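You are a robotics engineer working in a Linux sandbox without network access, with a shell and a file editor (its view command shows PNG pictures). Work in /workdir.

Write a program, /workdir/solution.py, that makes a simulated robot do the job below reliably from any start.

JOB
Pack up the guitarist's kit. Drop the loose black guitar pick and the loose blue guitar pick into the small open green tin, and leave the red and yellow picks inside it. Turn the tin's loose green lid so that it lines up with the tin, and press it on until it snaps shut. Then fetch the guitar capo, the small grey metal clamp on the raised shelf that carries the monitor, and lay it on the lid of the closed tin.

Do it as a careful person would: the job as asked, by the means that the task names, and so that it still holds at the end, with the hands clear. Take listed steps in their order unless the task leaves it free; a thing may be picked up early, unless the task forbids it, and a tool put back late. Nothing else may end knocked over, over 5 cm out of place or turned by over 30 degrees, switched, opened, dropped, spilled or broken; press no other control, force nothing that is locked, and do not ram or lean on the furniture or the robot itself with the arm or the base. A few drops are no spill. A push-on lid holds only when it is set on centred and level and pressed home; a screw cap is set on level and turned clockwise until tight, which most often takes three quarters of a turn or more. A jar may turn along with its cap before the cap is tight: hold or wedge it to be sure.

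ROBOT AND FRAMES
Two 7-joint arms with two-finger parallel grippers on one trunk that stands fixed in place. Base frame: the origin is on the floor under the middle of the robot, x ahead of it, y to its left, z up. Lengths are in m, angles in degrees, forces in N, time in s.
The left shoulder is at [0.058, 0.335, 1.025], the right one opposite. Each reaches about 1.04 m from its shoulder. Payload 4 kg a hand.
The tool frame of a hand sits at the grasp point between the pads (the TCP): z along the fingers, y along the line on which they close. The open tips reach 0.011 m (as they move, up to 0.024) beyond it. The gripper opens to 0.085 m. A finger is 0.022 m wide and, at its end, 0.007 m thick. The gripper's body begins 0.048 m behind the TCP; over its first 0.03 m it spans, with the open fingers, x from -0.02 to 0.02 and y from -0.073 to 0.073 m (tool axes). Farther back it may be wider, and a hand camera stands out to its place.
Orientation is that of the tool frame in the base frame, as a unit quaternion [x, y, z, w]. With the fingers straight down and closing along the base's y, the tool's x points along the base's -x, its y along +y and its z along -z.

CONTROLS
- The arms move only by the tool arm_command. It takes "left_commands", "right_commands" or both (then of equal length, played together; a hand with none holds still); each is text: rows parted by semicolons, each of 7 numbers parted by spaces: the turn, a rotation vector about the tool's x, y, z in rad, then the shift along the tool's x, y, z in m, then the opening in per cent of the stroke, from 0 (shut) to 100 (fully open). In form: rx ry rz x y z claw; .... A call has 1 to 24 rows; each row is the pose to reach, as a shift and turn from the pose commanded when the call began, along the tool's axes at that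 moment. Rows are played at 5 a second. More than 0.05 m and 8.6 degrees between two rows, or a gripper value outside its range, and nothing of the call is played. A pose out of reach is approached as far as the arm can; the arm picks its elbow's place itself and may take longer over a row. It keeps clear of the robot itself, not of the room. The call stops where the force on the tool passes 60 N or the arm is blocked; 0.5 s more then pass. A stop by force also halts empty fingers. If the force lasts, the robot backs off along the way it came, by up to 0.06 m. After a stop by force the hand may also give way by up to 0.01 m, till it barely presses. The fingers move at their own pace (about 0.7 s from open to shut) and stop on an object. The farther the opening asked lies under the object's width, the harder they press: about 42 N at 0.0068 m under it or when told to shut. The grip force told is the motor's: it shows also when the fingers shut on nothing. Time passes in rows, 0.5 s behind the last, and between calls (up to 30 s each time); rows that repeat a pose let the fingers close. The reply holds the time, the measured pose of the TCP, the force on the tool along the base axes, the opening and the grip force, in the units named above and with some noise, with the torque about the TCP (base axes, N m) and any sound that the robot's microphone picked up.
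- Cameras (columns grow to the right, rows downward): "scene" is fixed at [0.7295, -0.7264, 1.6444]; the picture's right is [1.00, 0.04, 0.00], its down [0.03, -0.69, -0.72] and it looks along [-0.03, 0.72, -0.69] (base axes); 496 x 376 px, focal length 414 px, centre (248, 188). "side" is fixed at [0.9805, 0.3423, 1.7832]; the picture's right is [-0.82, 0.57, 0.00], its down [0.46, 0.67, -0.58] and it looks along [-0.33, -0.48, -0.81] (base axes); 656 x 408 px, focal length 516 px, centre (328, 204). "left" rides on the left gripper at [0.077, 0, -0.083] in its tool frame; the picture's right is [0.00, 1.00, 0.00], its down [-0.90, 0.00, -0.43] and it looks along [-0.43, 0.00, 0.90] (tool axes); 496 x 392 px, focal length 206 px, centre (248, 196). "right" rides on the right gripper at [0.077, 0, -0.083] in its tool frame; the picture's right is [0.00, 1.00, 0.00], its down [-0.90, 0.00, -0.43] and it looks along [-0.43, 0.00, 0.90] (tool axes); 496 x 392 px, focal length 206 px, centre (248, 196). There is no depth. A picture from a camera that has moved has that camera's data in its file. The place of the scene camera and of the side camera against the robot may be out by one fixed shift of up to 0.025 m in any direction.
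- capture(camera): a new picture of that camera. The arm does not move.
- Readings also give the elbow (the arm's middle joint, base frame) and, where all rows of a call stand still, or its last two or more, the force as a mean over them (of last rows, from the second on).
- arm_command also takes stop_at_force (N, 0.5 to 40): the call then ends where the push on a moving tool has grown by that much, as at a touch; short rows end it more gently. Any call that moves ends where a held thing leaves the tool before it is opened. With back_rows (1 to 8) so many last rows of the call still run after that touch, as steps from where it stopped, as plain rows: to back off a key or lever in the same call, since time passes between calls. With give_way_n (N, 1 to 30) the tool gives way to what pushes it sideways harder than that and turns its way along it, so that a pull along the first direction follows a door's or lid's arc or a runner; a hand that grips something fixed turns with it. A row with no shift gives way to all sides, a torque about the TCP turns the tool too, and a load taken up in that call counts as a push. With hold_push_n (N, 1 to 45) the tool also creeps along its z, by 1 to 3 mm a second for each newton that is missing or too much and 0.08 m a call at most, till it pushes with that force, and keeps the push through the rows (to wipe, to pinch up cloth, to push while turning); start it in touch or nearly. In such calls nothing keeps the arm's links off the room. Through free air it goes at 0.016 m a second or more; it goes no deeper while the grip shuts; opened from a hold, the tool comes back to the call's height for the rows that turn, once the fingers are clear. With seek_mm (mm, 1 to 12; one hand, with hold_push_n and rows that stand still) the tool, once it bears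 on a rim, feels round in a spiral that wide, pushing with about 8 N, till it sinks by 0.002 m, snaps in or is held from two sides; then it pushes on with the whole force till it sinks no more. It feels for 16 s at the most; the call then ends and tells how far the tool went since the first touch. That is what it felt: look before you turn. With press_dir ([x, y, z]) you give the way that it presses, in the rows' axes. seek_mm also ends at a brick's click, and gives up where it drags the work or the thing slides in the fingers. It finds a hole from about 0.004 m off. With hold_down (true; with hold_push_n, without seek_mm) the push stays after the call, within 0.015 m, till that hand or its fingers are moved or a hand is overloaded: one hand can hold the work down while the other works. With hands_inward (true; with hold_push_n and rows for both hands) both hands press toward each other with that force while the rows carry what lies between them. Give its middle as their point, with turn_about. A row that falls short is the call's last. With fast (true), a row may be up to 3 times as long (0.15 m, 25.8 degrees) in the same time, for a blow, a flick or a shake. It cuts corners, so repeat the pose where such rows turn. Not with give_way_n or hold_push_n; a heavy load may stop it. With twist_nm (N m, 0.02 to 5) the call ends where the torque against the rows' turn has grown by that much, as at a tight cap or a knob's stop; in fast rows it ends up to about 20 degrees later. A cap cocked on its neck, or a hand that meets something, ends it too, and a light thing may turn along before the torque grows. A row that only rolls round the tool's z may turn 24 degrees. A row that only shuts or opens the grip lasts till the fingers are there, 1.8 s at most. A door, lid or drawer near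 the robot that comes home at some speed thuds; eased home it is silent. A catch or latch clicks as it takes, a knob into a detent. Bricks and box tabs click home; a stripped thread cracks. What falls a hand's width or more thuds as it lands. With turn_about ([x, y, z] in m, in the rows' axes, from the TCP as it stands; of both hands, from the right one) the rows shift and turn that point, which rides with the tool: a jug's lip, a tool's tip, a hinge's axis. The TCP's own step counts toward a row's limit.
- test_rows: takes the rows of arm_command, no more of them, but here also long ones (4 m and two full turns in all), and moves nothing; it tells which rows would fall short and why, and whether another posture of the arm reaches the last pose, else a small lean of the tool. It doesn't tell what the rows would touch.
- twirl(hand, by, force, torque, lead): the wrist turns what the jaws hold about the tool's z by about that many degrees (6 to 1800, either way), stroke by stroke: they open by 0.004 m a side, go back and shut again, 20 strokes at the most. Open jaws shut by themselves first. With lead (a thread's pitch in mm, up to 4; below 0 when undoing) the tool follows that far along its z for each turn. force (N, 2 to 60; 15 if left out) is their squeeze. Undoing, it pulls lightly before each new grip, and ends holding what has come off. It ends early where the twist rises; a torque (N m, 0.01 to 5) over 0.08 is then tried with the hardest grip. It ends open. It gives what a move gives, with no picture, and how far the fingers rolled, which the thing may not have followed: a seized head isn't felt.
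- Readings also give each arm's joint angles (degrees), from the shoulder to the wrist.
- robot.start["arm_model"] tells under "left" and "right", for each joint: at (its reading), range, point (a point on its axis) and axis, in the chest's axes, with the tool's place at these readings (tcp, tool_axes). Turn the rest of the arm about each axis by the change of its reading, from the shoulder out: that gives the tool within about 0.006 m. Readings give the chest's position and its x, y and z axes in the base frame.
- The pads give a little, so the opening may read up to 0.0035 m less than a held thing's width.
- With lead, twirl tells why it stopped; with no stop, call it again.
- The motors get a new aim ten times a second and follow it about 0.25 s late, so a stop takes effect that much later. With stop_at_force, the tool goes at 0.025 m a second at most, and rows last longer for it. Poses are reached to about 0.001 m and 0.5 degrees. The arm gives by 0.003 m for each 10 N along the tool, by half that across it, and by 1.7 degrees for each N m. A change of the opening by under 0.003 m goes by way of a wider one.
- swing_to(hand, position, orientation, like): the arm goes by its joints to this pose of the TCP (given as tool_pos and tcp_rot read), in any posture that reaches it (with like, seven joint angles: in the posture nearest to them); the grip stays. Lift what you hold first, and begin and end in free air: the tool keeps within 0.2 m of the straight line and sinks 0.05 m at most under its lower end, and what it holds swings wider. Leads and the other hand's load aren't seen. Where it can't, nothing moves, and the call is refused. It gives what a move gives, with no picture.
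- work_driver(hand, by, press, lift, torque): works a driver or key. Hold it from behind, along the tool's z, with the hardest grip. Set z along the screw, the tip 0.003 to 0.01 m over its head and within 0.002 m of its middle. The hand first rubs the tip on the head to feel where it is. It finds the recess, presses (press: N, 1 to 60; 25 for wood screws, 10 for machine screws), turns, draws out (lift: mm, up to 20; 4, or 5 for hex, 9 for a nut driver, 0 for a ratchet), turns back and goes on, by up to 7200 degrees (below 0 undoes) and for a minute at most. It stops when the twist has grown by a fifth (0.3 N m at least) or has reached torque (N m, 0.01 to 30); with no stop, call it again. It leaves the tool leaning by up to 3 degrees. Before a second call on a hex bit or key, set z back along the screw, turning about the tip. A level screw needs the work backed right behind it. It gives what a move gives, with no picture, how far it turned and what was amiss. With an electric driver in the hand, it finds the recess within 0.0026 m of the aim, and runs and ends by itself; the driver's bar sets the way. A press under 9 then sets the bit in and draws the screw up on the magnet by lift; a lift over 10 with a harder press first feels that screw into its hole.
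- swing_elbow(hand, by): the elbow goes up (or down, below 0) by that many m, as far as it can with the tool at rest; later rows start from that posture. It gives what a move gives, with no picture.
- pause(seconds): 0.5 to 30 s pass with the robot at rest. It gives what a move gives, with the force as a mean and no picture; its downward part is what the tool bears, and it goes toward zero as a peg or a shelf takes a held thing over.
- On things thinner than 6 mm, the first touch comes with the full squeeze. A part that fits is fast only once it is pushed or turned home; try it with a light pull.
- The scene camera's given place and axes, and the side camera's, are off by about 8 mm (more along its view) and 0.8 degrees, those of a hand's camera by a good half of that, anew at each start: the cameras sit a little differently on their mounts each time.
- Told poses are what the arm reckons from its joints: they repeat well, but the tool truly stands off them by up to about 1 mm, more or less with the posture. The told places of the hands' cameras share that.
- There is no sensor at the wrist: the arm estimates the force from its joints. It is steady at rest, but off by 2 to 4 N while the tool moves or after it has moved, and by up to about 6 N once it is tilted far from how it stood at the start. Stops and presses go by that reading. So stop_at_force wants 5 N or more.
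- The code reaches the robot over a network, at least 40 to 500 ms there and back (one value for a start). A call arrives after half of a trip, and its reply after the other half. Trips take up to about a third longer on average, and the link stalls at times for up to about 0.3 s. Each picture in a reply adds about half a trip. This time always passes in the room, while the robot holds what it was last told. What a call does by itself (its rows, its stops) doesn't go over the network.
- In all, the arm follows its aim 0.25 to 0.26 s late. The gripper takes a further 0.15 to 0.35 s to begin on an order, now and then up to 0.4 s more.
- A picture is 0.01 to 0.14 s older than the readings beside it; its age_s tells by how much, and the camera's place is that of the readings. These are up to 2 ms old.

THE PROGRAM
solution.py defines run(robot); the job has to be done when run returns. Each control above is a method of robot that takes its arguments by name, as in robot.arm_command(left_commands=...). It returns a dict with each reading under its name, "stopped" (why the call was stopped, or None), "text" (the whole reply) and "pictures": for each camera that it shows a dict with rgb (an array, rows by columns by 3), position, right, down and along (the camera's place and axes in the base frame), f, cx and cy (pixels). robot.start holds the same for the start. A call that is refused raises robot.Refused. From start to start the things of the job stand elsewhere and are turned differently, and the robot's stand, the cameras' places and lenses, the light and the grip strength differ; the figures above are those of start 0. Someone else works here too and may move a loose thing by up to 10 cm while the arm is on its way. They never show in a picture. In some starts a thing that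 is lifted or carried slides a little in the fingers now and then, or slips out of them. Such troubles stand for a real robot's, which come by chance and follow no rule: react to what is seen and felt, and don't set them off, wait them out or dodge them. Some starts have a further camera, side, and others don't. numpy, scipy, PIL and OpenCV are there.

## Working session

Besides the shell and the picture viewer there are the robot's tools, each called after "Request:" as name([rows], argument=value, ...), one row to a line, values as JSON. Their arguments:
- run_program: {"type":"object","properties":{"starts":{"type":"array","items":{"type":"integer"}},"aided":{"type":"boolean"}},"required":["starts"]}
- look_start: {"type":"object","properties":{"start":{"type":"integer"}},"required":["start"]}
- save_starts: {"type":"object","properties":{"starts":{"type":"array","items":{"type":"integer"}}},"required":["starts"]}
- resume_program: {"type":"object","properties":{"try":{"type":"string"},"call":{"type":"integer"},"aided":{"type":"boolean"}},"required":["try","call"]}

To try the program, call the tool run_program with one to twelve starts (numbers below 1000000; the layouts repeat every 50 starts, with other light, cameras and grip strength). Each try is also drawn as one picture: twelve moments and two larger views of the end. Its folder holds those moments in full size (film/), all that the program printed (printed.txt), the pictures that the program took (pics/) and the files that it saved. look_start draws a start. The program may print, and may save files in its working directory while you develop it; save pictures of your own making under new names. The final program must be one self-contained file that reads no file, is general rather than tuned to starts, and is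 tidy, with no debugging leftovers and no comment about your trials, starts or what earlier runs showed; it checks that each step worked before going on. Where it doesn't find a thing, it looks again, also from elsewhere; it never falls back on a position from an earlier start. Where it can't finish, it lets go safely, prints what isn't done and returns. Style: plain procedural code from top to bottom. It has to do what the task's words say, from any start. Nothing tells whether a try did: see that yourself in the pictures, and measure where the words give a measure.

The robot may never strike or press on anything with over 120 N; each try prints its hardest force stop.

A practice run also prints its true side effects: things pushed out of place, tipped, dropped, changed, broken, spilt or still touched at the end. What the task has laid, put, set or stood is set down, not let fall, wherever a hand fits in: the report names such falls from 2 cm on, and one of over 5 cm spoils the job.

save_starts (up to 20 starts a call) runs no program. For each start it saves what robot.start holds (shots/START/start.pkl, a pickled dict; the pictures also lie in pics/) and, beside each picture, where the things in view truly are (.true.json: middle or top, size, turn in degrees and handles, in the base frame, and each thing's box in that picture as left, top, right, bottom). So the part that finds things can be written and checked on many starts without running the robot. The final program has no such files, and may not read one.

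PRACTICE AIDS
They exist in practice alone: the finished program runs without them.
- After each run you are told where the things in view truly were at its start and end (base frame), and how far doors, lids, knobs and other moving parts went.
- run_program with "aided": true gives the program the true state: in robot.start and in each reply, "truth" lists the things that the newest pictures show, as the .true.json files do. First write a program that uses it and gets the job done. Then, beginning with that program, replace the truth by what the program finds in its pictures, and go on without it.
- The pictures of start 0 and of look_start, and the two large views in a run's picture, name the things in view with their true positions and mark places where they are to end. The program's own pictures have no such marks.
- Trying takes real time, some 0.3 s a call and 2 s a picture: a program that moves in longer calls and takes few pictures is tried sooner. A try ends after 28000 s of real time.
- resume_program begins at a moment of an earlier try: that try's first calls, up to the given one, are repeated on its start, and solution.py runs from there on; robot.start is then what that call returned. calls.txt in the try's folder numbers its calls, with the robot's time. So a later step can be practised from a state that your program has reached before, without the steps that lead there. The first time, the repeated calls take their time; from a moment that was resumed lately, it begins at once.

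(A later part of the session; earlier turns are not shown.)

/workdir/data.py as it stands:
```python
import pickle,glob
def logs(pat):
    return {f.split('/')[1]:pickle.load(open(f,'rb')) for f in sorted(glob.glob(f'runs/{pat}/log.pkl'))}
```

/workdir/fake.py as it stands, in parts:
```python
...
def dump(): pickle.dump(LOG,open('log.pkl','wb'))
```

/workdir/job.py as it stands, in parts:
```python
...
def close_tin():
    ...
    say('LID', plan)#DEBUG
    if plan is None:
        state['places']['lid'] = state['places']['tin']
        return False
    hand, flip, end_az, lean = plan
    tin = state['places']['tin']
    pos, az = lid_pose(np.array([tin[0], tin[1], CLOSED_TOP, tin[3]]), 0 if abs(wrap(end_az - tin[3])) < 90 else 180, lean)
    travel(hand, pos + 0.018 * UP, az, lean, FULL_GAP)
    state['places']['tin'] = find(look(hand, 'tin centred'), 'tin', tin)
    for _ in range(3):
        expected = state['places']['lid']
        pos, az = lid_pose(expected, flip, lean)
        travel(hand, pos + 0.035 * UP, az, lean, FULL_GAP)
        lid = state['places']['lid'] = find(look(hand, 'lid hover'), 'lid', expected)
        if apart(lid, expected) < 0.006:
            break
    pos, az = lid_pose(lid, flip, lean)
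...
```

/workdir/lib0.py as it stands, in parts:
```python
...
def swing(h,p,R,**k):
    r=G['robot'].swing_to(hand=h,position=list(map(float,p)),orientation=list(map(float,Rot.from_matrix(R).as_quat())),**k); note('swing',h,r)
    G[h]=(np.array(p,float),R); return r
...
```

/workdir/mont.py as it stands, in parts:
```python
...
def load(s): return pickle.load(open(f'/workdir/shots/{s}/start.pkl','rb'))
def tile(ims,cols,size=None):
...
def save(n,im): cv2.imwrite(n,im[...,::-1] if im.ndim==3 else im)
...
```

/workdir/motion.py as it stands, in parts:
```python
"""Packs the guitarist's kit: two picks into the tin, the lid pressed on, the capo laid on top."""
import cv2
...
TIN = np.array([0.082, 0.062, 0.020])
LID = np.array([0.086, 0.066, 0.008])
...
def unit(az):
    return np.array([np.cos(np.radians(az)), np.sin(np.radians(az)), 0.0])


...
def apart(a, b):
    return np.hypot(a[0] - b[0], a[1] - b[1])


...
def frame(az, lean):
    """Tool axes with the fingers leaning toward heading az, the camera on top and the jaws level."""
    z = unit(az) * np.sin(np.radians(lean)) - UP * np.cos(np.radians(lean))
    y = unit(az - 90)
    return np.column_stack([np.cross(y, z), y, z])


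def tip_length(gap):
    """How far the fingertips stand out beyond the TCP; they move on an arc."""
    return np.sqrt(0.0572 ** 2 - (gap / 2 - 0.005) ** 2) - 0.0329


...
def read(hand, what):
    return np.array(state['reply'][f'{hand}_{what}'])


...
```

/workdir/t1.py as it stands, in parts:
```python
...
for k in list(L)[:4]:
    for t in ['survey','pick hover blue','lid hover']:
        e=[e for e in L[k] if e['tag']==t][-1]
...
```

View /workdir/v/a.png

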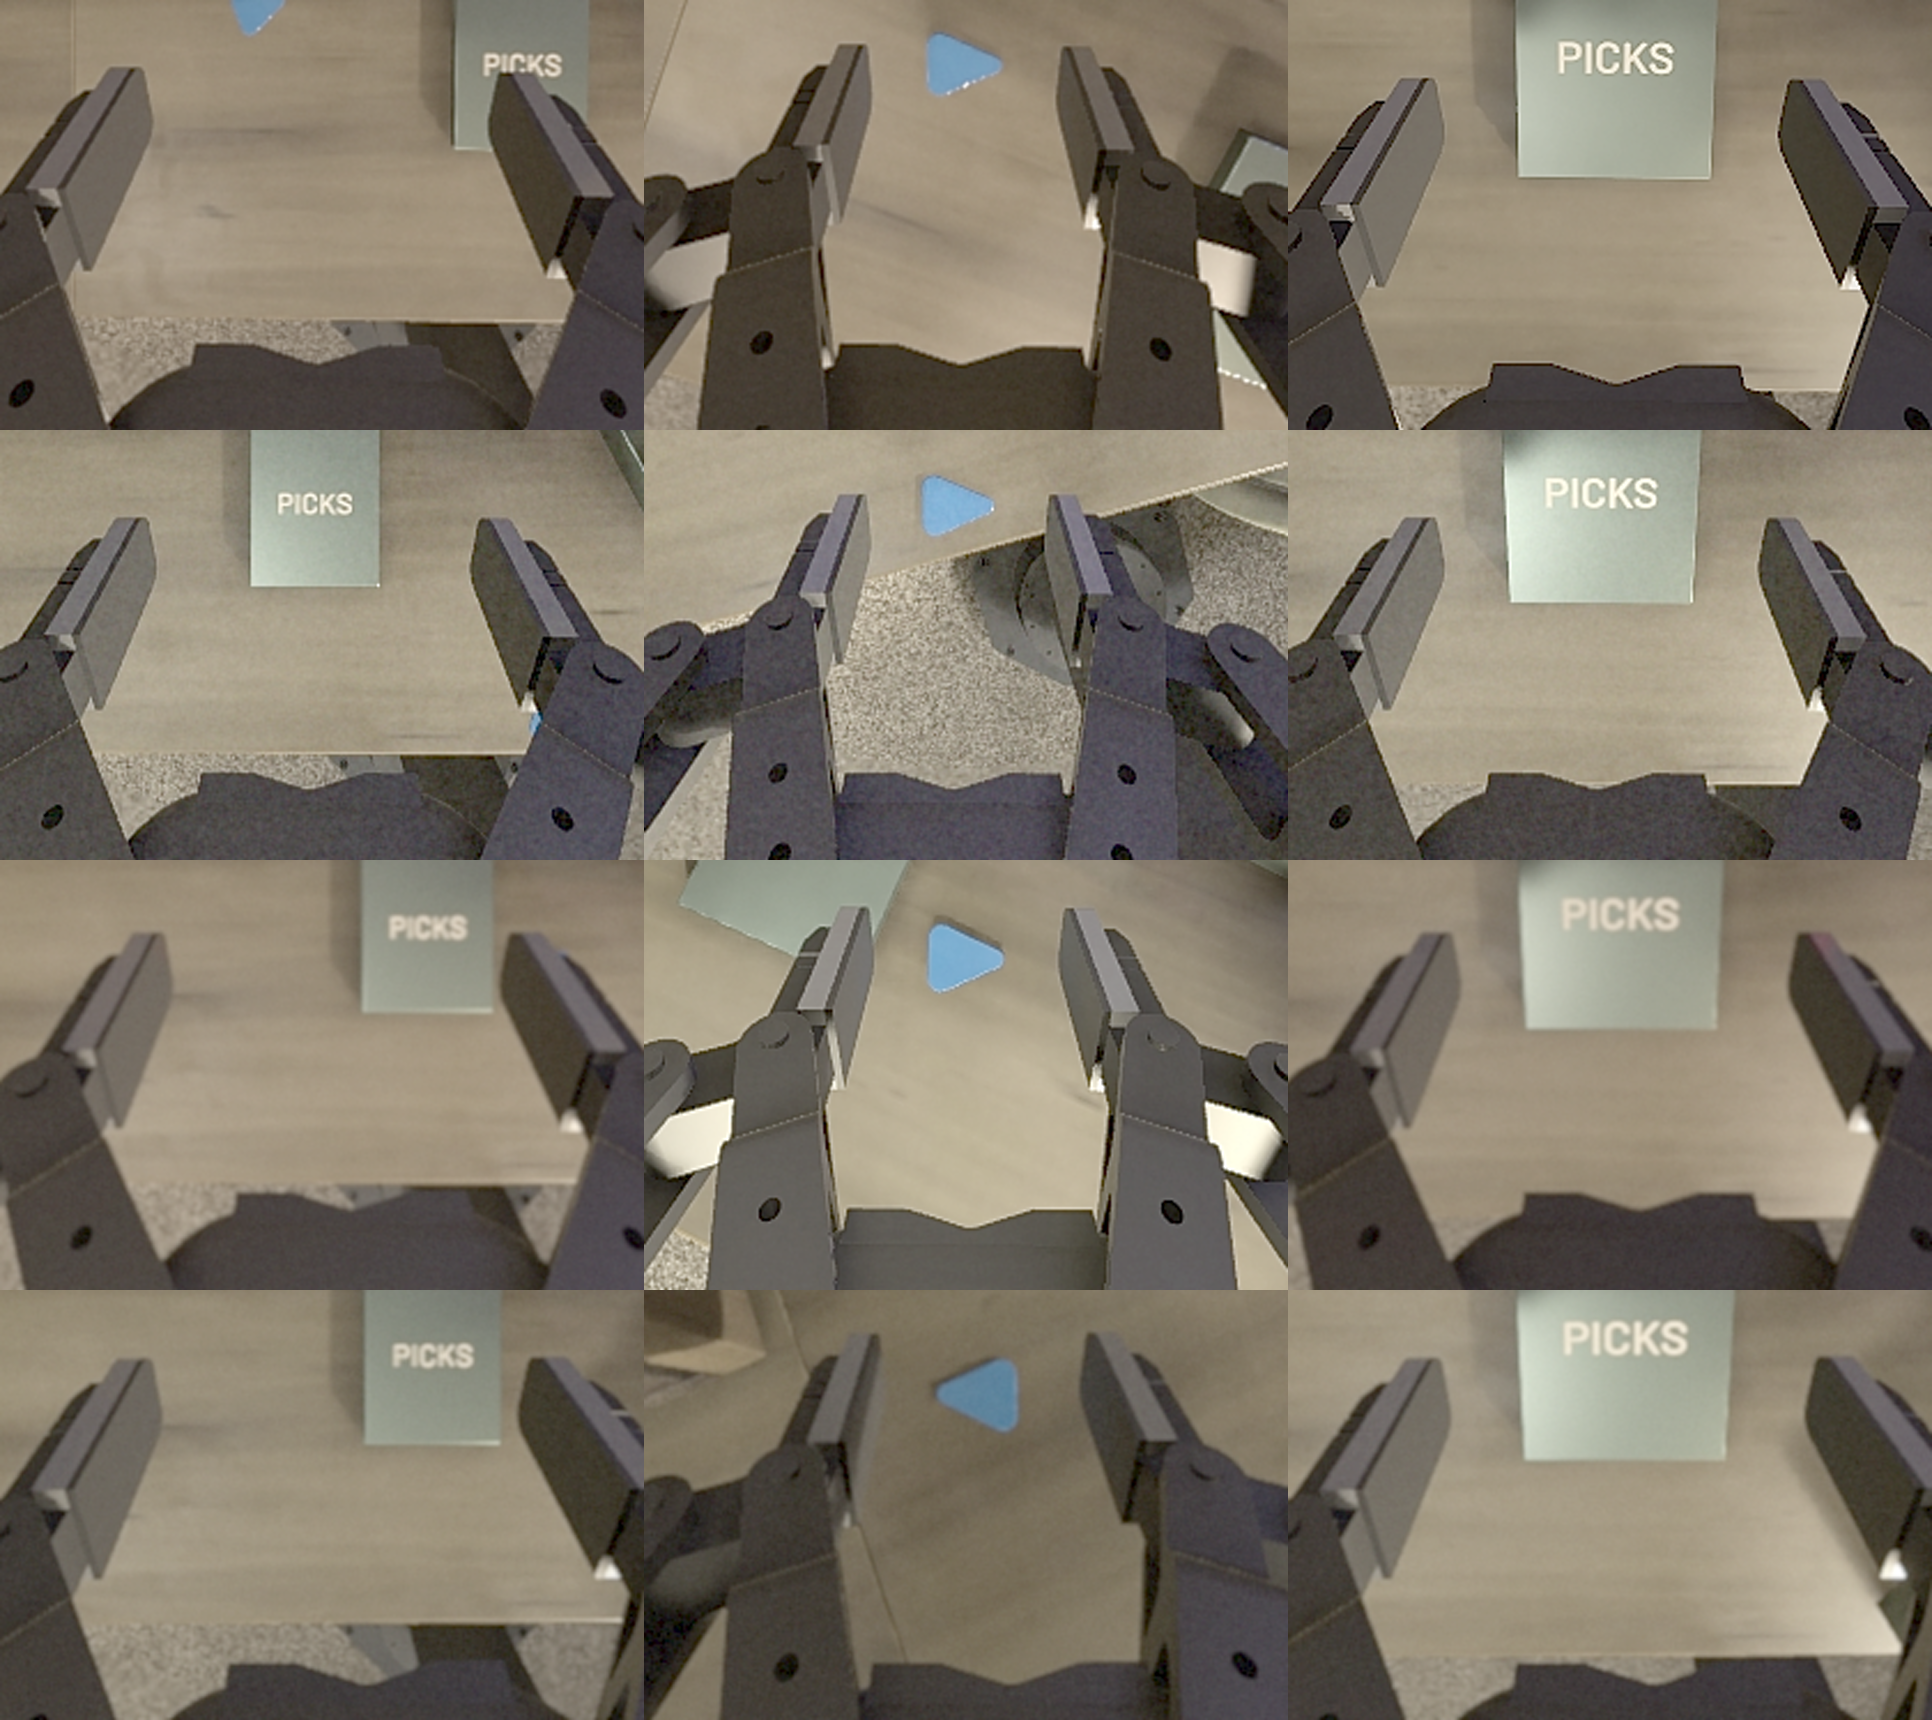

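```bash
cd /workdir; cat > core.py <<'E'

# ---------------------------------------------------------------- seeing

def make_view(picture, tool, gap):
    """A picture as brightness, greenness and blueness, with its camera in the frame of the tool."""
    red, green, blue = np.log(picture['rgb'].astype(np.float32) + 8).transpose(2, 0, 1)
    axes = np.column_stack([picture['right'], picture['down'], picture['along']])
    return {'image': np.dstack([(red + green + blue) / 3, green - red, blue - green]), 'tool': tool, 'gap': gap,
            'f': picture['f'], 'centre': np.array([picture['cx'], picture['cy']]) - 0.5,
            'eye': tool[1].T @ (np.array(picture['position']) - tool[0]), 'axes': tool[1].T @ axes, 'smooth': {}}


def project(view, points):
    """Pixels of points given in the tool frame."""
    rel = (points - view['eye']) @ view['axes']
    return view['centre'] + view['f'] * rel[..., :2] / np.maximum(rel[..., 2:], 0.001)


def sample(image, pixels):
    """The image at these pixels; NaN outside it."""
    flat = pixels.reshape(len(pixels), -1, 2).astype(np.float32)
    values = cv2.remap(image, flat, None, cv2.INTER_LINEAR, borderValue=(np.nan,) * 3)
    return values.reshape(*pixels.shape[:-1], 3)


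def edge_contrast(view, ends, blur):
    """Colour step across line pieces (candidates x pieces x two ends, in pixels); NaN where hidden."""
    if blur not in view['smooth']:
        view['smooth'][blur] = cv2.GaussianBlur(view['image'], (0, 0), blur) + view.get('hidden', 0)
    along = ends[..., 1:, :] - ends[..., :1, :]
    across = along[..., ::-1] * [-1, 1] / np.linalg.norm(along, axis=-1, keepdims=True) * max(1, blur)
    line = ends[..., :1, :] + along * np.linspace(0.1, 0.9, 5)[:, None]
    return (sample(view['smooth'][blur], line + across) - sample(view['smooth'][blur], line - across)).mean(axis=-2)


def edge_score(view, ends, blur, weights):
    strength = np.log1p(((edge_contrast(view, ends, blur) * weights) ** 2).sum(axis=-1))
    return np.nan_to_num(strength, nan=0.7).mean(axis=-1)


def best_on_grid(score, middle, spans, steps):
    """The best scoring set of numbers on a grid round the middle one."""
    lines = [mid + step * np.arange(-round(span / step), round(span / step) + 1) for mid, span, step in zip(middle, spans, steps)]
    grid = np.stack(np.meshgrid(*lines), axis=-1).reshape(-1, len(middle))
    scores = np.concatenate([score(grid[first:first + 4000]) for first in range(0, len(grid), 4000)])
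    return grid[scores.argmax()], scores.max()


def pieces(corners, length):
    """Cuts the line through these corners into pieces of about this length."""
    cuts = [np.linspace(a, b, 1 + max(1, round(np.linalg.norm(b - a) / length))) for a, b in zip(corners, corners[1:])]
    return np.concatenate([np.stack([cut[:-1], cut[1:]], axis=1) for cut in cuts])


def pad_edges(gap):
    """The edges of the finger pads that stand out against the desk, in the tool frame."""
    tip, half = tip_length(gap), gap / 2
    lines = [np.array([(0.011, half + 0.0075, tip), (0.011, half + 0.001, tip)]),
             np.array([(0.009, half, tip), (-0.009, half, tip)]),
             np.array([(-0.0108, half, tip - 0.003), (-0.0108, half, tip - 0.035)])]
    return np.concatenate([pieces(line * [1, side, 1], length) for line, length in zip(lines, (0.003, 0.009, 0.008)) for side in (-1, 1)])
E
cat > t2.py <<'E'
exec(open('motion.py').read()); exec(open('core.py').read())
from data import *; from mont import *
import time
np.set_printoptions(precision=2,suppress=True,linewidth=200)
L=logs('016*')
def calib(views):
    def score(shifts,blur):
        tot=0
        for v in views:
            E=pad_edges(v['gap'])
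            P=E[None]-shifts[:,None,None,:3]
            px=project(v,P)
            if shifts.shape[1]>3:
                a=np.radians(shifts[:,3])[:,None,None]; d=px-v['centre']
                px=v['centre']+np.stack([d[...,0]*np.cos(a)+d[...,1]*np.sin(a),-d[...,0]*np.sin(a)+d[...,1]*np.cos(a)],-1)
            tot=tot+edge_score(v,px,blur,np.array([8,8,8]))
        return tot/len(views)
    b,s=best_on_grid(lambda g:score(g,1.6),[0,0,0],[0.012,0.012,0.014],[0.001,0.001,0.002])
    b=np.append(b,0)
    st=np.array([0.0006,0.0006,0.001,0.4])
    for i in range(6):
        b,s=best_on_grid(lambda g:score(g,0.8),b,2*st,st); st=st*0.6
    return b,s
ims=[]
for k,l in L.items():
    for e in l:
        if e['tag'] in('survey','pick hover black','pick hover blue','lid hover','tin centred') and k in list(L)[:3]:
            v=make_view(e['pic'],e['pose'],e['gap']); t=time.time()
            b,s=calib([v]); print(k,e['hand'],e['tag'],b[:3]*1000,b[3].round(2),s.round(2),round(time.time()-t,2))
            if e['tag'] in('pick hover blue','lid hover'):
                v['eye']=v['eye']+b[:3]; v['axes']=v['axes']@Rotation.from_rotvec([0,0,np.radians(b[3])]).as_matrix()
                im=cv2.resize(gam(e['pic']['rgb'][215:340,130:370],0.5),None,fx=4,fy=4,interpolation=cv2.INTER_CUBIC)
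                for a in project(v,pad_edges(v['gap'])):
                    p=((a-[130,215]+0.5)*4-0.5)*16
                    cv2.line(im,tuple(p[0].astype(int).tolist()),tuple(p[1].astype(int).tolist()),(255,0,0),1,cv2.LINE_AA,4)
                ims.append(im)
save('v/a.png',tile(ims[:6],2))
E
python3 t2.py
```

```text
016_start53 left survey [ 1.9  -0.18  0.24] -0.57 2.05 0.13
016_start53 left survey [ 1.01 -0.74 -0.71] -0.81 1.94 0.11
016_start53 left survey [ 0.98 -0.91 -0.22] -0.94 2.69 0.12
016_start53 left survey [ 1.67 -0.84  0.92] -0.89 2.84 0.12
016_start53 right pick hover black [ 3.57 -0.84  1.48] -0.11 2.22 0.11
016_start53 left pick hover blue [ 1.59 -0.37  1.  ] -0.71 2.8 0.11
016_start53 right tin centred [ 2.58 -1.05  0.16] -0.31 2.49 0.12
016_start53 right lid hover [ 3.81 -0.76  1.4 ] -0.07 2.7 0.12
016_start57 left survey [ 9.64  0.85 -6.47] 0.12 2.04 0.11
016_start57 left survey [ 9.91  0.92 -4.53] 0.35 2.25 0.13
016_start57 left survey [10.34  0.35 -4.32] -0.05 2.52 0.12
016_start57 left survey [10.13  0.64 -4.22] 0.03 2.85 0.11
016_start57 left pick hover black [10.29  0.86 -4.95] -0.12 3.13 0.11
016_start57 left pick hover blue [10.65  0.48 -4.13] -0.53 2.33 0.11
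016_start57 left tin centred [ 9.49  0.6  -4.67] -0.38 3.16 0.11
016_start57 left lid hover [10.12  0.64 -4.36] -0.02 2.95 0.11
016_start61 left survey [ 7.51 -3.43 -3.9 ] -0.31 1.84 0.11
016_start61 left survey [ 3.8  -3.55 -1.6 ] 0.88 1.73 0.11
016_start61 left survey [ 4.56 -4.4  -1.13] 0.31 2.18 0.11
016_start61 left survey [ 3.89 -4.2  -1.45] 0.91 2.12 0.11
016_start61 right pick hover black [ 2.68 -1.22  0.91] -0.14 3.21 0.12
016_start61 right pick hover blue [ 2.63 -0.68  1.49] -0.3 2.55 0.11
016_start61 right pick hover blue [ 2.48 -0.99  1.78] -0.29 2.51 0.11
016_start61 left tin centred [ 2.6  -5.95 -1.38] -0.39 2.35 0.1
016_start61 left lid hover [ 4.25 -4.53 -1.21] 0.31 2.31 0.11
```

View /workdir/v/a.png

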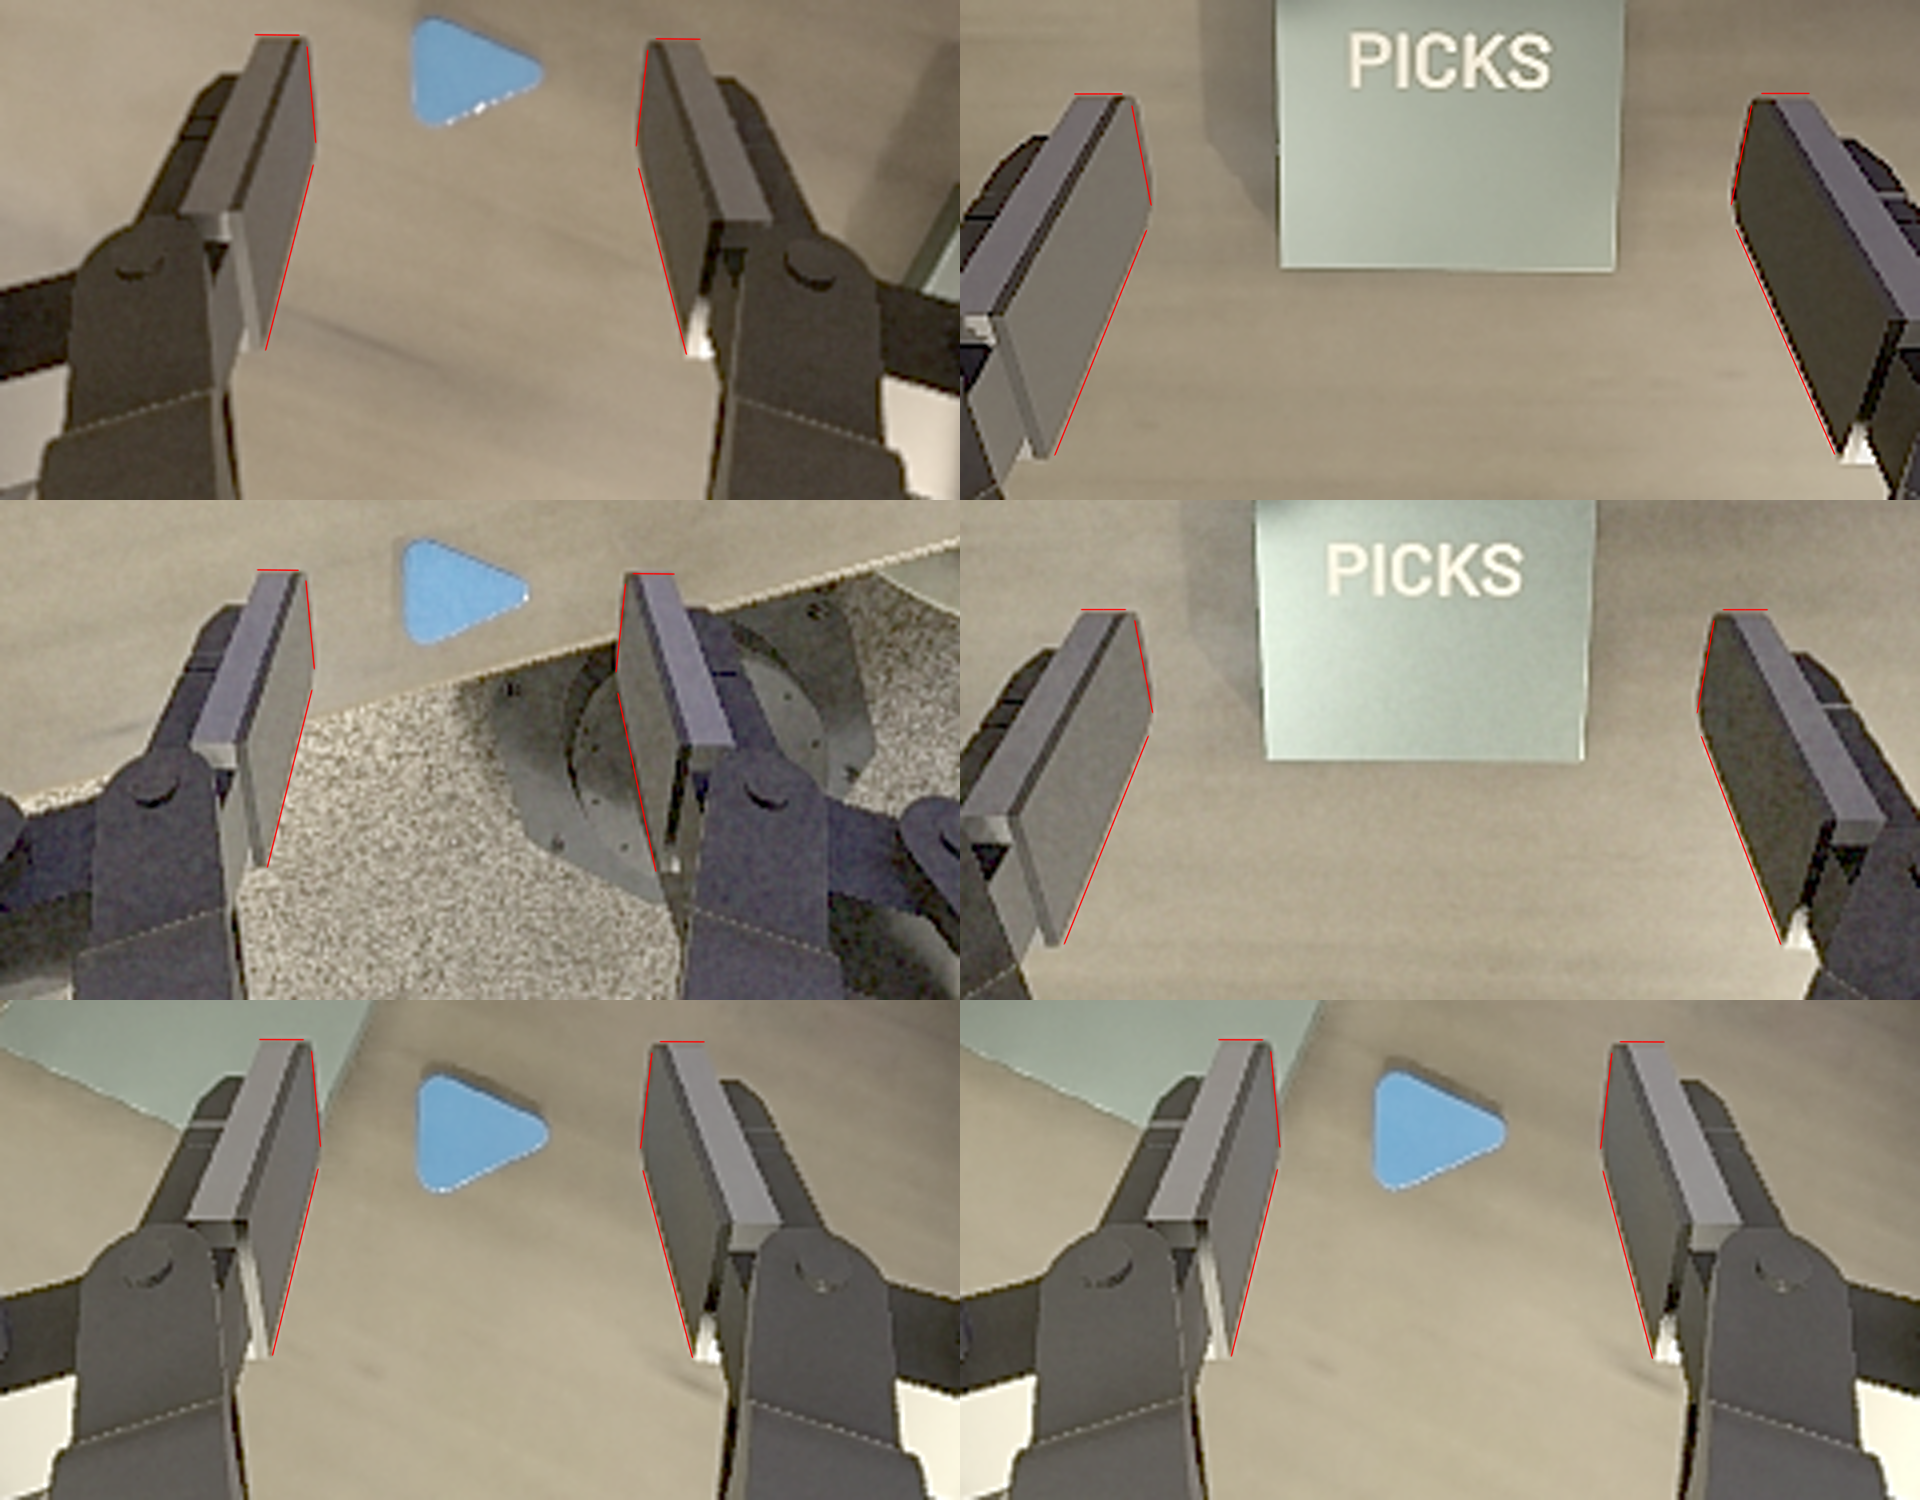

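```bash
cd /workdir; cat >> core.py <<'E'


def rectangle(size, length):
    return pieces(np.array([(1, 1), (-1, 1), (-1, -1), (1, -1), (1, 1)]) * np.array(size[:2]) / 2, length)


def pick_outline():
    arcs = [((0.0096, 0), 0.0031, (-66, 0, 66)), ((-0.0088, 0.0072), 0.0039, (66, 123, 180)), ((-0.0088, -0.0072), 0.0039, (180, 237, 294))]
    corners = [np.array(middle) + 1.06 * radius * unit(a)[:2] for middle, radius, angles in arcs for a in angles]
    return pieces(np.array(corners + corners[:1]), 0.006)


def to_pixels(view, points, places):
    """Pixels of a thing's points (along it, to its left) for each of several places."""
    shape = (len(places),) + (1,) * (points.ndim - 1)
    x, y, z, heading = (column.reshape(shape) for column in places.T)
    cos, sin = np.cos(np.radians(heading)), np.sin(np.radians(heading))
    world = np.stack(np.broadcast_arrays(x + cos * points[..., 0] - sin * points[..., 1], y + sin * points[..., 0] + cos * points[..., 1], z), axis=-1)
    return project(view, (world - view['tool'][0]) @ view['tool'][1])
E
cat > ev.py <<'E'
from data import *; from mont import *
import time
np.set_printoptions(precision=2,suppress=True,linewidth=200)
def truths(e):
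    out={}
    for t in e['truth']:
        c=t['centre']
        if t['name']=='pick tin': out['tin']=np.array([c[0],c[1],0.84,t['yaw']+90.])
        if t['name']=='tin lid': out['lid']=np.array([c[0],c[1],t['foot_top_z'][1],t['yaw']+90.]); out['lidtilt']=t['tilt']
        if t['name']=='guitar pick': out.setdefault('picks',[]).append(np.array([c[0],c[1],t['foot_top_z'][1],t['yaw']-90.]))
        if t['name']=='guitar capo': out['capo']=np.array([c[0],c[1],c[2],t['yaw']])
    return out
def overlay(v,rgb,outline,place,half=70,zoom=4,color=(255,0,0),im=None,c=None):
    px=to_pixels(v,outline,place[None])[0]
    if c is None: c=px.mean(axis=(0,1))
    if im is None:
        M=np.array([[zoom,0,zoom*(half-c[0])],[0,zoom,zoom*(half-c[1])]],np.float32)
        im=cv2.warpAffine(gam(rgb,0.6),M,(int(2*half*zoom),int(2*half*zoom)),flags=cv2.INTER_CUBIC)
    for a in px:
        p=(a-c+half)*zoom*16
        m=p.mean(0); d=(p[1]-p[0])*0.25
        cv2.line(im,tuple((m-d).astype(int).tolist()),tuple((m+d).astype(int).tolist()),color,1,cv2.LINE_AA,4)
    return im,c
E
cat > t2.py <<'E'
exec(open('motion.py').read()); exec(open('core.py').read()); exec(open('ev.py').read())
L={**logs('016*'),**logs('013*')}
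def calib(views):
    def score(shifts,blur):
        tot=0
        for v in views:
            E=pad_edges(v['gap'])
            P=E[None]-shifts[:,None,None,:3]
            px=project(v,P)
            if shifts.shape[1]>3:
                a=np.radians(shifts[:,3])[:,None,None]; d=px-v['centre']
                px=v['centre']+np.stack([d[...,0]*np.cos(a)+d[...,1]*np.sin(a),-d[...,0]*np.sin(a)+d[...,1]*np.cos(a)],-1)
            tot=tot+edge_score(v,px,blur,np.array([8,8,8]))
        return tot/len(views)
    b,s=best_on_grid(lambda g:score(g,1.6),[0,0,0],[0.014,0.014,0.016],[0.001,0.001,0.002])
    b=np.append(b,0)
    st=np.array([0.0006,0.0006,0.001,0.4])
    for i in range(6):
        b,s=best_on_grid(lambda g:score(g,0.8),b,2*st,st); st=st*0.6
    return b,s
def fit(v,outline,guess,w,freez=False):
    b,s=best_on_grid(lambda g:edge_score(v,to_pixels(v,outline,g),1.6,w),guess,[0.005,0.005,0,4],[0.001,0.001,1,2])
    st=np.array([0.0005,0.0005,0.001,1])
    for i in range(6):
        b,s=best_on_grid(lambda g:edge_score(v,to_pixels(v,outline,g),0.8,w),b,2*st*[1,1,freez,1],st); st=st*0.6
    return b,s
CAL={}
for k,l in L.items():
  for hand in('left','right'):
    es=[e for e in l if e['hand']==hand and e['tag'] in('survey','pick hover black','pick hover blue','lid hover','tin centred','closed','dropped blue','capo laid')]
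    vs=[make_view(e['pic'],e['pose'],e['gap']) for e in es]
    b,s=calib(vs); CAL[k,hand]=b
    print(k,hand,len(vs),b[:3]*1000,b[3].round(2),s.round(2))
    for e,v in zip(es,vs):
        v['eye']=v['eye']+b[:3]; v['axes']=v['axes']@Rotation.from_rotvec([0,0,np.radians(b[3])]).as_matrix()
        T=truths(e); Y=e['pose'][1][:,1]; A=np.cross([0,0,1],Y)
        if e['tag'].startswith('pick hover'):
            t=min(T['picks'],key=lambda p:apart(p,e['pose'][0])); t[2]=0.8212; o=pick_outline(); fz=False
        elif e['tag']=='lid hover': t=T['lid']; o=rectangle(LID,0.01); fz=True
        elif e['tag']=='tin centred': t=T['tin']; o=rectangle(TIN,0.01); fz=True
        else: continue
        f,s=fit(v,o,t,np.array([8,25,12]),fz); d=(f-t)[:3]*1000
        print('     %-17s ahead %5.1f right %5.1f z %5.1f yaw %5.1f  s %.2f'%(e['tag'],d@A,d@Y,d[2],f[3]-t[3],s))
pickle.dump(CAL,open('cal.pkl','wb'))
E
python3 t2.py
```

```text
016_start53 left 6 [ 1.71 -0.42  0.86] -0.65 2.47
     pick hover blue   ahead   2.5 right   0.3 z   0.0 yaw  -0.1  s 4.39
016_start53 right 5 [ 3.31 -0.88  1.76] -0.23 2.36
     pick hover black  ahead   1.2 right   0.5 z   0.0 yaw  -0.1  s 4.02
     tin centred       ahead   0.8 right   1.2 z  -2.4 yaw   0.1  s 3.61
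     lid hover         ahead   1.0 right   0.5 z  -0.1 yaw  -0.1  s 3.34
016_start57 left 10 [10.09  0.67 -4.2 ] -0.07 2.5
     pick hover black  ahead   1.9 right  -0.9 z   0.0 yaw  -0.0  s 3.49
     pick hover blue   ahead   1.2 right  -0.0 z   0.0 yaw   0.7  s 4.41
     tin centred       ahead   1.2 right  -0.4 z  -2.9 yaw  -0.5  s 3.65
     lid hover         ahead   1.0 right   0.2 z  -0.7 yaw   0.1  s 3.18
016_start57 right 1 [ 2.41  3.64 -8.95] 0.16 2.27
016_start61 left 7 [ 3.24 -4.95 -2.55] 0.03 1.78
     tin centred       ahead   0.4 right   1.0 z   0.8 yaw   0.1  s 2.45
     lid hover         ahead  -1.1 right  -0.2 z   0.2 yaw   0.2  s 2.66
016_start61 right 5 [ 2.22 -0.87  1.63] -0.2 2.34
     pick hover black  ahead   1.1 right   0.5 z   0.0 yaw  -0.3  s 3.79
     pick hover blue   ahead   0.8 right  -0.7 z   0.0 yaw   0.5  s 4.67
     pick hover blue   ahead   1.2 right  -0.2 z   0.0 yaw  -0.1  s 4.65
016_start66 left 10 [-4.23 -3.9   6.24] 1.22 1.64
     pick hover black  ahead   0.8 right  -0.2 z   0.0 yaw   0.3  s 2.57
     pick hover blue   ahead  -0.2 right  -0.2 z   0.0 yaw  -1.7  s 4.36
     tin centred       ahead  -0.5 right  -0.2 z  -3.7 yaw  -1.0  s 3.57
     lid hover         ahead   0.6 right   1.0 z  -0.2 yaw  -0.9  s 2.75
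016_start66 right 1 [  3.63   2.14 -12.13] -0.21 2.51
016_start71 left 9 [ 3.56  1.96 -4.86] 0.74 1.73
     pick hover blue   ahead   1.0 right  -0.6 z   0.0 yaw  -1.7  s 4.18
     tin centred       ahead   0.6 right   0.5 z  -3.6 yaw  -0.1  s 2.95
     lid hover         ahead   1.3 right  -0.2 z   0.5 yaw  -0.5  s 2.73
016_start71 right 2 [-0.34  0.86 -4.28] -0.13 2.32
     pick hover black  ahead  -0.3 right  -0.3 z   0.0 yaw   0.7  s 3.20
016_start77 left 10 [ 0.99 -5.14  5.23] 0.36 2.12
     pick hover black  ahead   1.5 right  -0.2 z   0.0 yaw   0.1  s 3.22
     pick hover blue   ahead   2.2 right   0.2 z   0.0 yaw   0.8  s 4.48
     tin centred       ahead   0.9 right   0.1 z  -3.6 yaw  -1.1  s 4.17
     lid hover         ahead   0.8 right   0.0 z  -0.6 yaw  -0.2  s 3.07
016_start77 right 1 [-0.86 -0.57 -0.09] -0.53 2.69
016_start82 left 9 [ 2.66 -0.25  4.2 ] 0.21 2.43
     pick hover blue   ahead   1.5 right   1.2 z   0.0 yaw   0.1  s 4.59
     tin centred       ahead   0.1 right  -0.9 z  -3.1 yaw  -0.5  s 3.73
     lid hover         ahead   0.2 right   0.5 z  -1.0 yaw  -0.3  s 3.13
016_start82 right 2 [-0.17 -1.1  -1.58] -0.16 2.36
     pick hover black  ahead   0.9 right  -0.4 z   0.0 yaw   0.4  s 3.37
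016_start86 left 9 [ 0.05  0.09 -5.31] -0.16 2.55
     pick hover blue   ahead   1.2 right  -0.3 z   0.0 yaw  -1.0  s 4.38
     tin centred       ahead   0.5 right  -0.1 z  -3.3 yaw  -0.8  s 3.56
     lid hover         ahead   1.0 right   0.4 z  -1.4 yaw  -0.1  s 3.26
016_start86 right 2 [-5.78 -1.7   7.47] -0.38 2.32
     pick hover black  ahead  -0.0 right  -1.2 z   0.0 yaw  -1.7  s 3.26
013_start0 left 7 [ 3.08  3.05 -3.16] 0.68 1.8
     pick hover black  ahead   1.0 right   0.5 z   0.0 yaw   1.4  s 2.41
     lid hover         ahead   0.8 right   0.0 z   0.1 yaw  -0.3  s 3.04
013_start0 right 3 [5.1  0.36 0.54] -0.48 2.05
     pick hover blue   ahead   2.0 right   1.0 z   0.0 yaw   0.8  s 4.61
013_start13 left 8 [ 4.05 -3.45 -5.28] 0.26 2.28
     pick hover blue   ahead   1.2 right  -0.2 z   0.0 yaw   0.7  s 4.50
     lid hover         ahead   1.3 right  -0.1 z  -0.7 yaw  -0.4  s 3.09
013_start13 right 2 [ 3.87  0.46 -1.45] -0.03 2.21
     pick hover black  ahead   2.0 right  -0.2 z   0.0 yaw  -1.5  s 2.44
013_start2 left 9 [ 3.66 -3.65  1.46] -0.28 2.07
     pick hover black  ahead   2.5 right  -0.7 z   0.0 yaw   0.9  s 2.75
     pick hover black  ahead   2.3 right  -0.6 z   0.0 yaw   0.9  s 2.86
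     pick hover black  ahead   2.4 right  -0.6 z   0.0 yaw   0.9  s 2.72
     pick hover blue   ahead   2.1 right  -0.0 z   0.0 yaw   0.0  s 4.39
013_start2 right 3 [ 6.76  4.06 -3.6 ] 0.65 1.97
     lid hover         ahead   1.9 right   0.6 z  -0.8 yaw  -0.4  s 3.00
013_start26 left 10 [-1.86  3.82 10.31] 0.6 2.13
     pick hover blue   ahead   0.5 right  -0.5 z   0.0 yaw  -0.4  s 4.21
     pick hover blue   ahead   0.8 right  -0.2 z   0.0 yaw  -1.6  s 4.23
     pick hover blue   ahead   0.7 right   0.0 z   0.0 yaw  -1.0  s 4.17
     lid hover         ahead   0.6 right   0.3 z  -0.7 yaw  -0.4  s 2.87
013_start26 right 2 [-3.3  -0.22  5.83] 1.42 2.0
     pick hover black  ahead   0.3 right   1.1 z   0.0 yaw   0.2  s 3.44
```

```bash
cd /workdir; cat > t3.py <<'E'
exec(open('motion.py').read()); exec(open('core.py').read()); exec(open('ev.py').read())
from scipy.optimize import minimize
L={**logs('016*'),**logs('013*')}; CAL=pickle.load(open('cal.pkl','rb'))
G={}
for (k,hand),b in CAL.items():
    es=[e for e in L[k] if e['hand']==hand and e['tag'] in('survey','pick hover black','pick hover blue','lid hover','tin centred','closed','dropped blue','capo laid')]
    if len(es)>=3: G[k,hand]=[make_view(e['pic'],e['pose'],e['gap']) for e in es][-6:]
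def model(gap,p):
    tip,half=tip_length(gap)+p[0],gap/2+p[1]
    xt=0.011+p[2]; xl=-0.011+p[3]
    lines=[([(xt,half+0.007,tip),(xt,half+0.0015,tip)],0.003),
           ([(0.008,half,tip),(-0.008,half,tip)],0.008),
           ([(xl,half,tip-0.003),(xl,half,tip-0.035)],0.008),
           ([(xt,half+0.008+p[4],tip-0.002),(xt,half+0.008+p[4],tip-0.035)],0.011),
           ([(xt,half+0.0015+p[5],tip-0.002),(xt,half+0.0015+p[5],tip-0.035)],0.011),
           ([(xt,half+0.007,tip-0.0375+p[6]),(xt,half+0.002,tip-0.0375+p[6])],0.005)]
    return np.concatenate([pieces(np.array(l)*[1,s,1],n) for l,n in lines for s in(-1,1)])
def score(views,shifts,p):
    tot=0
    for v in views:
        px=project(v,model(v['gap'],p)[None]-shifts[:,None,None,:3])
        a=np.radians(shifts[:,3])[:,None,None]; d=px-v['centre']
        px=v['centre']+np.stack([d[...,0]*np.cos(a)+d[...,1]*np.sin(a),-d[...,0]*np.sin(a)+d[...,1]*np.cos(a)],-1)
        tot=tot+edge_score(v,px,0.8,np.array([8,8,8]))
    return tot/len(views)
p=np.zeros(7)
for it in range(8):
    for key,views in G.items():
        b=CAL[key]; st=np.array([0.0004,0.0004,0.0006,0.25])
        for i in range(4):
            b,s=best_on_grid(lambda g:score(views,g,p),b,st*(2 if i==0 else 1),st); st=st*0.6
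        CAL[key]=b
    tot=lambda p:np.mean([score(views,CAL[key][None],p)[0] for key,views in G.items()])
    for j in (1,3,4,5,6,0,2):
        c=np.array([-0.6,-0.3,-0.15,0,0.15,0.3,0.6])*1e-3
        sc=[tot(p+np.eye(7)[j]*d) for d in c]; p[j]+=c[np.argmax(sc)]
    print(it,p*1000,max(sc),flush=True)
pickle.dump((p,CAL),open('cal2.pkl','wb'))
ims=[]
for key in list(G)[:6]:
    v=dict(G[key][-1]); b=CAL[key]; print(key,b[:3]*1000,b[3])
    v['eye']=v['eye']+b[:3]; v['axes']=v['axes']@Rotation.from_rotvec([0,0,np.radians(b[3])]).as_matrix()
    g=v['image'][215:340,110:390,0]; g=np.clip((g-2.3)/2.7*255,0,255).astype(np.uint8)
    im=cv2.resize(np.dstack([g]*3),None,fx=3.5,fy=3.5,interpolation=cv2.INTER_CUBIC)
    for a in project(v,model(v['gap'],p)):
        q=((a-[110,215]+0.5)*3.5-0.5)*16; m=q.mean(0); d=(q[1]-q[0])*0.3
        cv2.line(im,tuple((m-d).astype(int).tolist()),tuple((m+d).astype(int).tolist()),(255,0,0),1,cv2.LINE_AA,4)
    ims.append(im)
save('v/a.png',tile(ims,2))
E
time python3 t3.py
```

```text
0 [ 0.    0.   -0.15  0.6  -0.6   0.15 -0.15] 2.2244423753163423
1 [ 0.    0.   -0.3   0.9  -0.75  0.45 -0.3 ] 2.4171399036801366
2 [ 0.15  0.   -0.45  1.05 -0.6   0.6  -0.45] 2.464759055674471
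3 [ 0.15  0.   -0.45  1.05 -0.45  0.6  -0.6 ] 2.4766331387272125
4 [ 0.15  0.   -0.6   1.2  -0.45  0.75 -0.75] 2.490413701847213
5 [ 0.15  0.   -0.6   1.2  -0.3   0.75 -0.75] 2.503211253154683
6 [ 0.15  0.   -0.75  1.2  -0.3   0.9  -0.75] 2.511368383279991
7 [ 0.15  0.   -0.75  1.2  -0.3   0.9  -0.75] 2.5169566197814284
('016_start53', 'left') [ 1.95 -0.54  0.28] -0.8133920000000001
('016_start53', 'right') [ 3.38 -1.07  1.23] -0.38896000000000003
('016_start57', 'left') [10.21  0.73 -5.09] -0.13030400000000003
('016_start61', 'left') [ 4.58 -4.82 -2.03] 0.10256000000000004
('016_start61', 'right') [ 2.58 -0.92  1.13] -0.23785600000000007
('016_start66', 'left') [-3.58 -4.54  5.4 ] 0.4247040000000001
real	0m23.826s
user	0m23.315s
sys	0m0.612s
```

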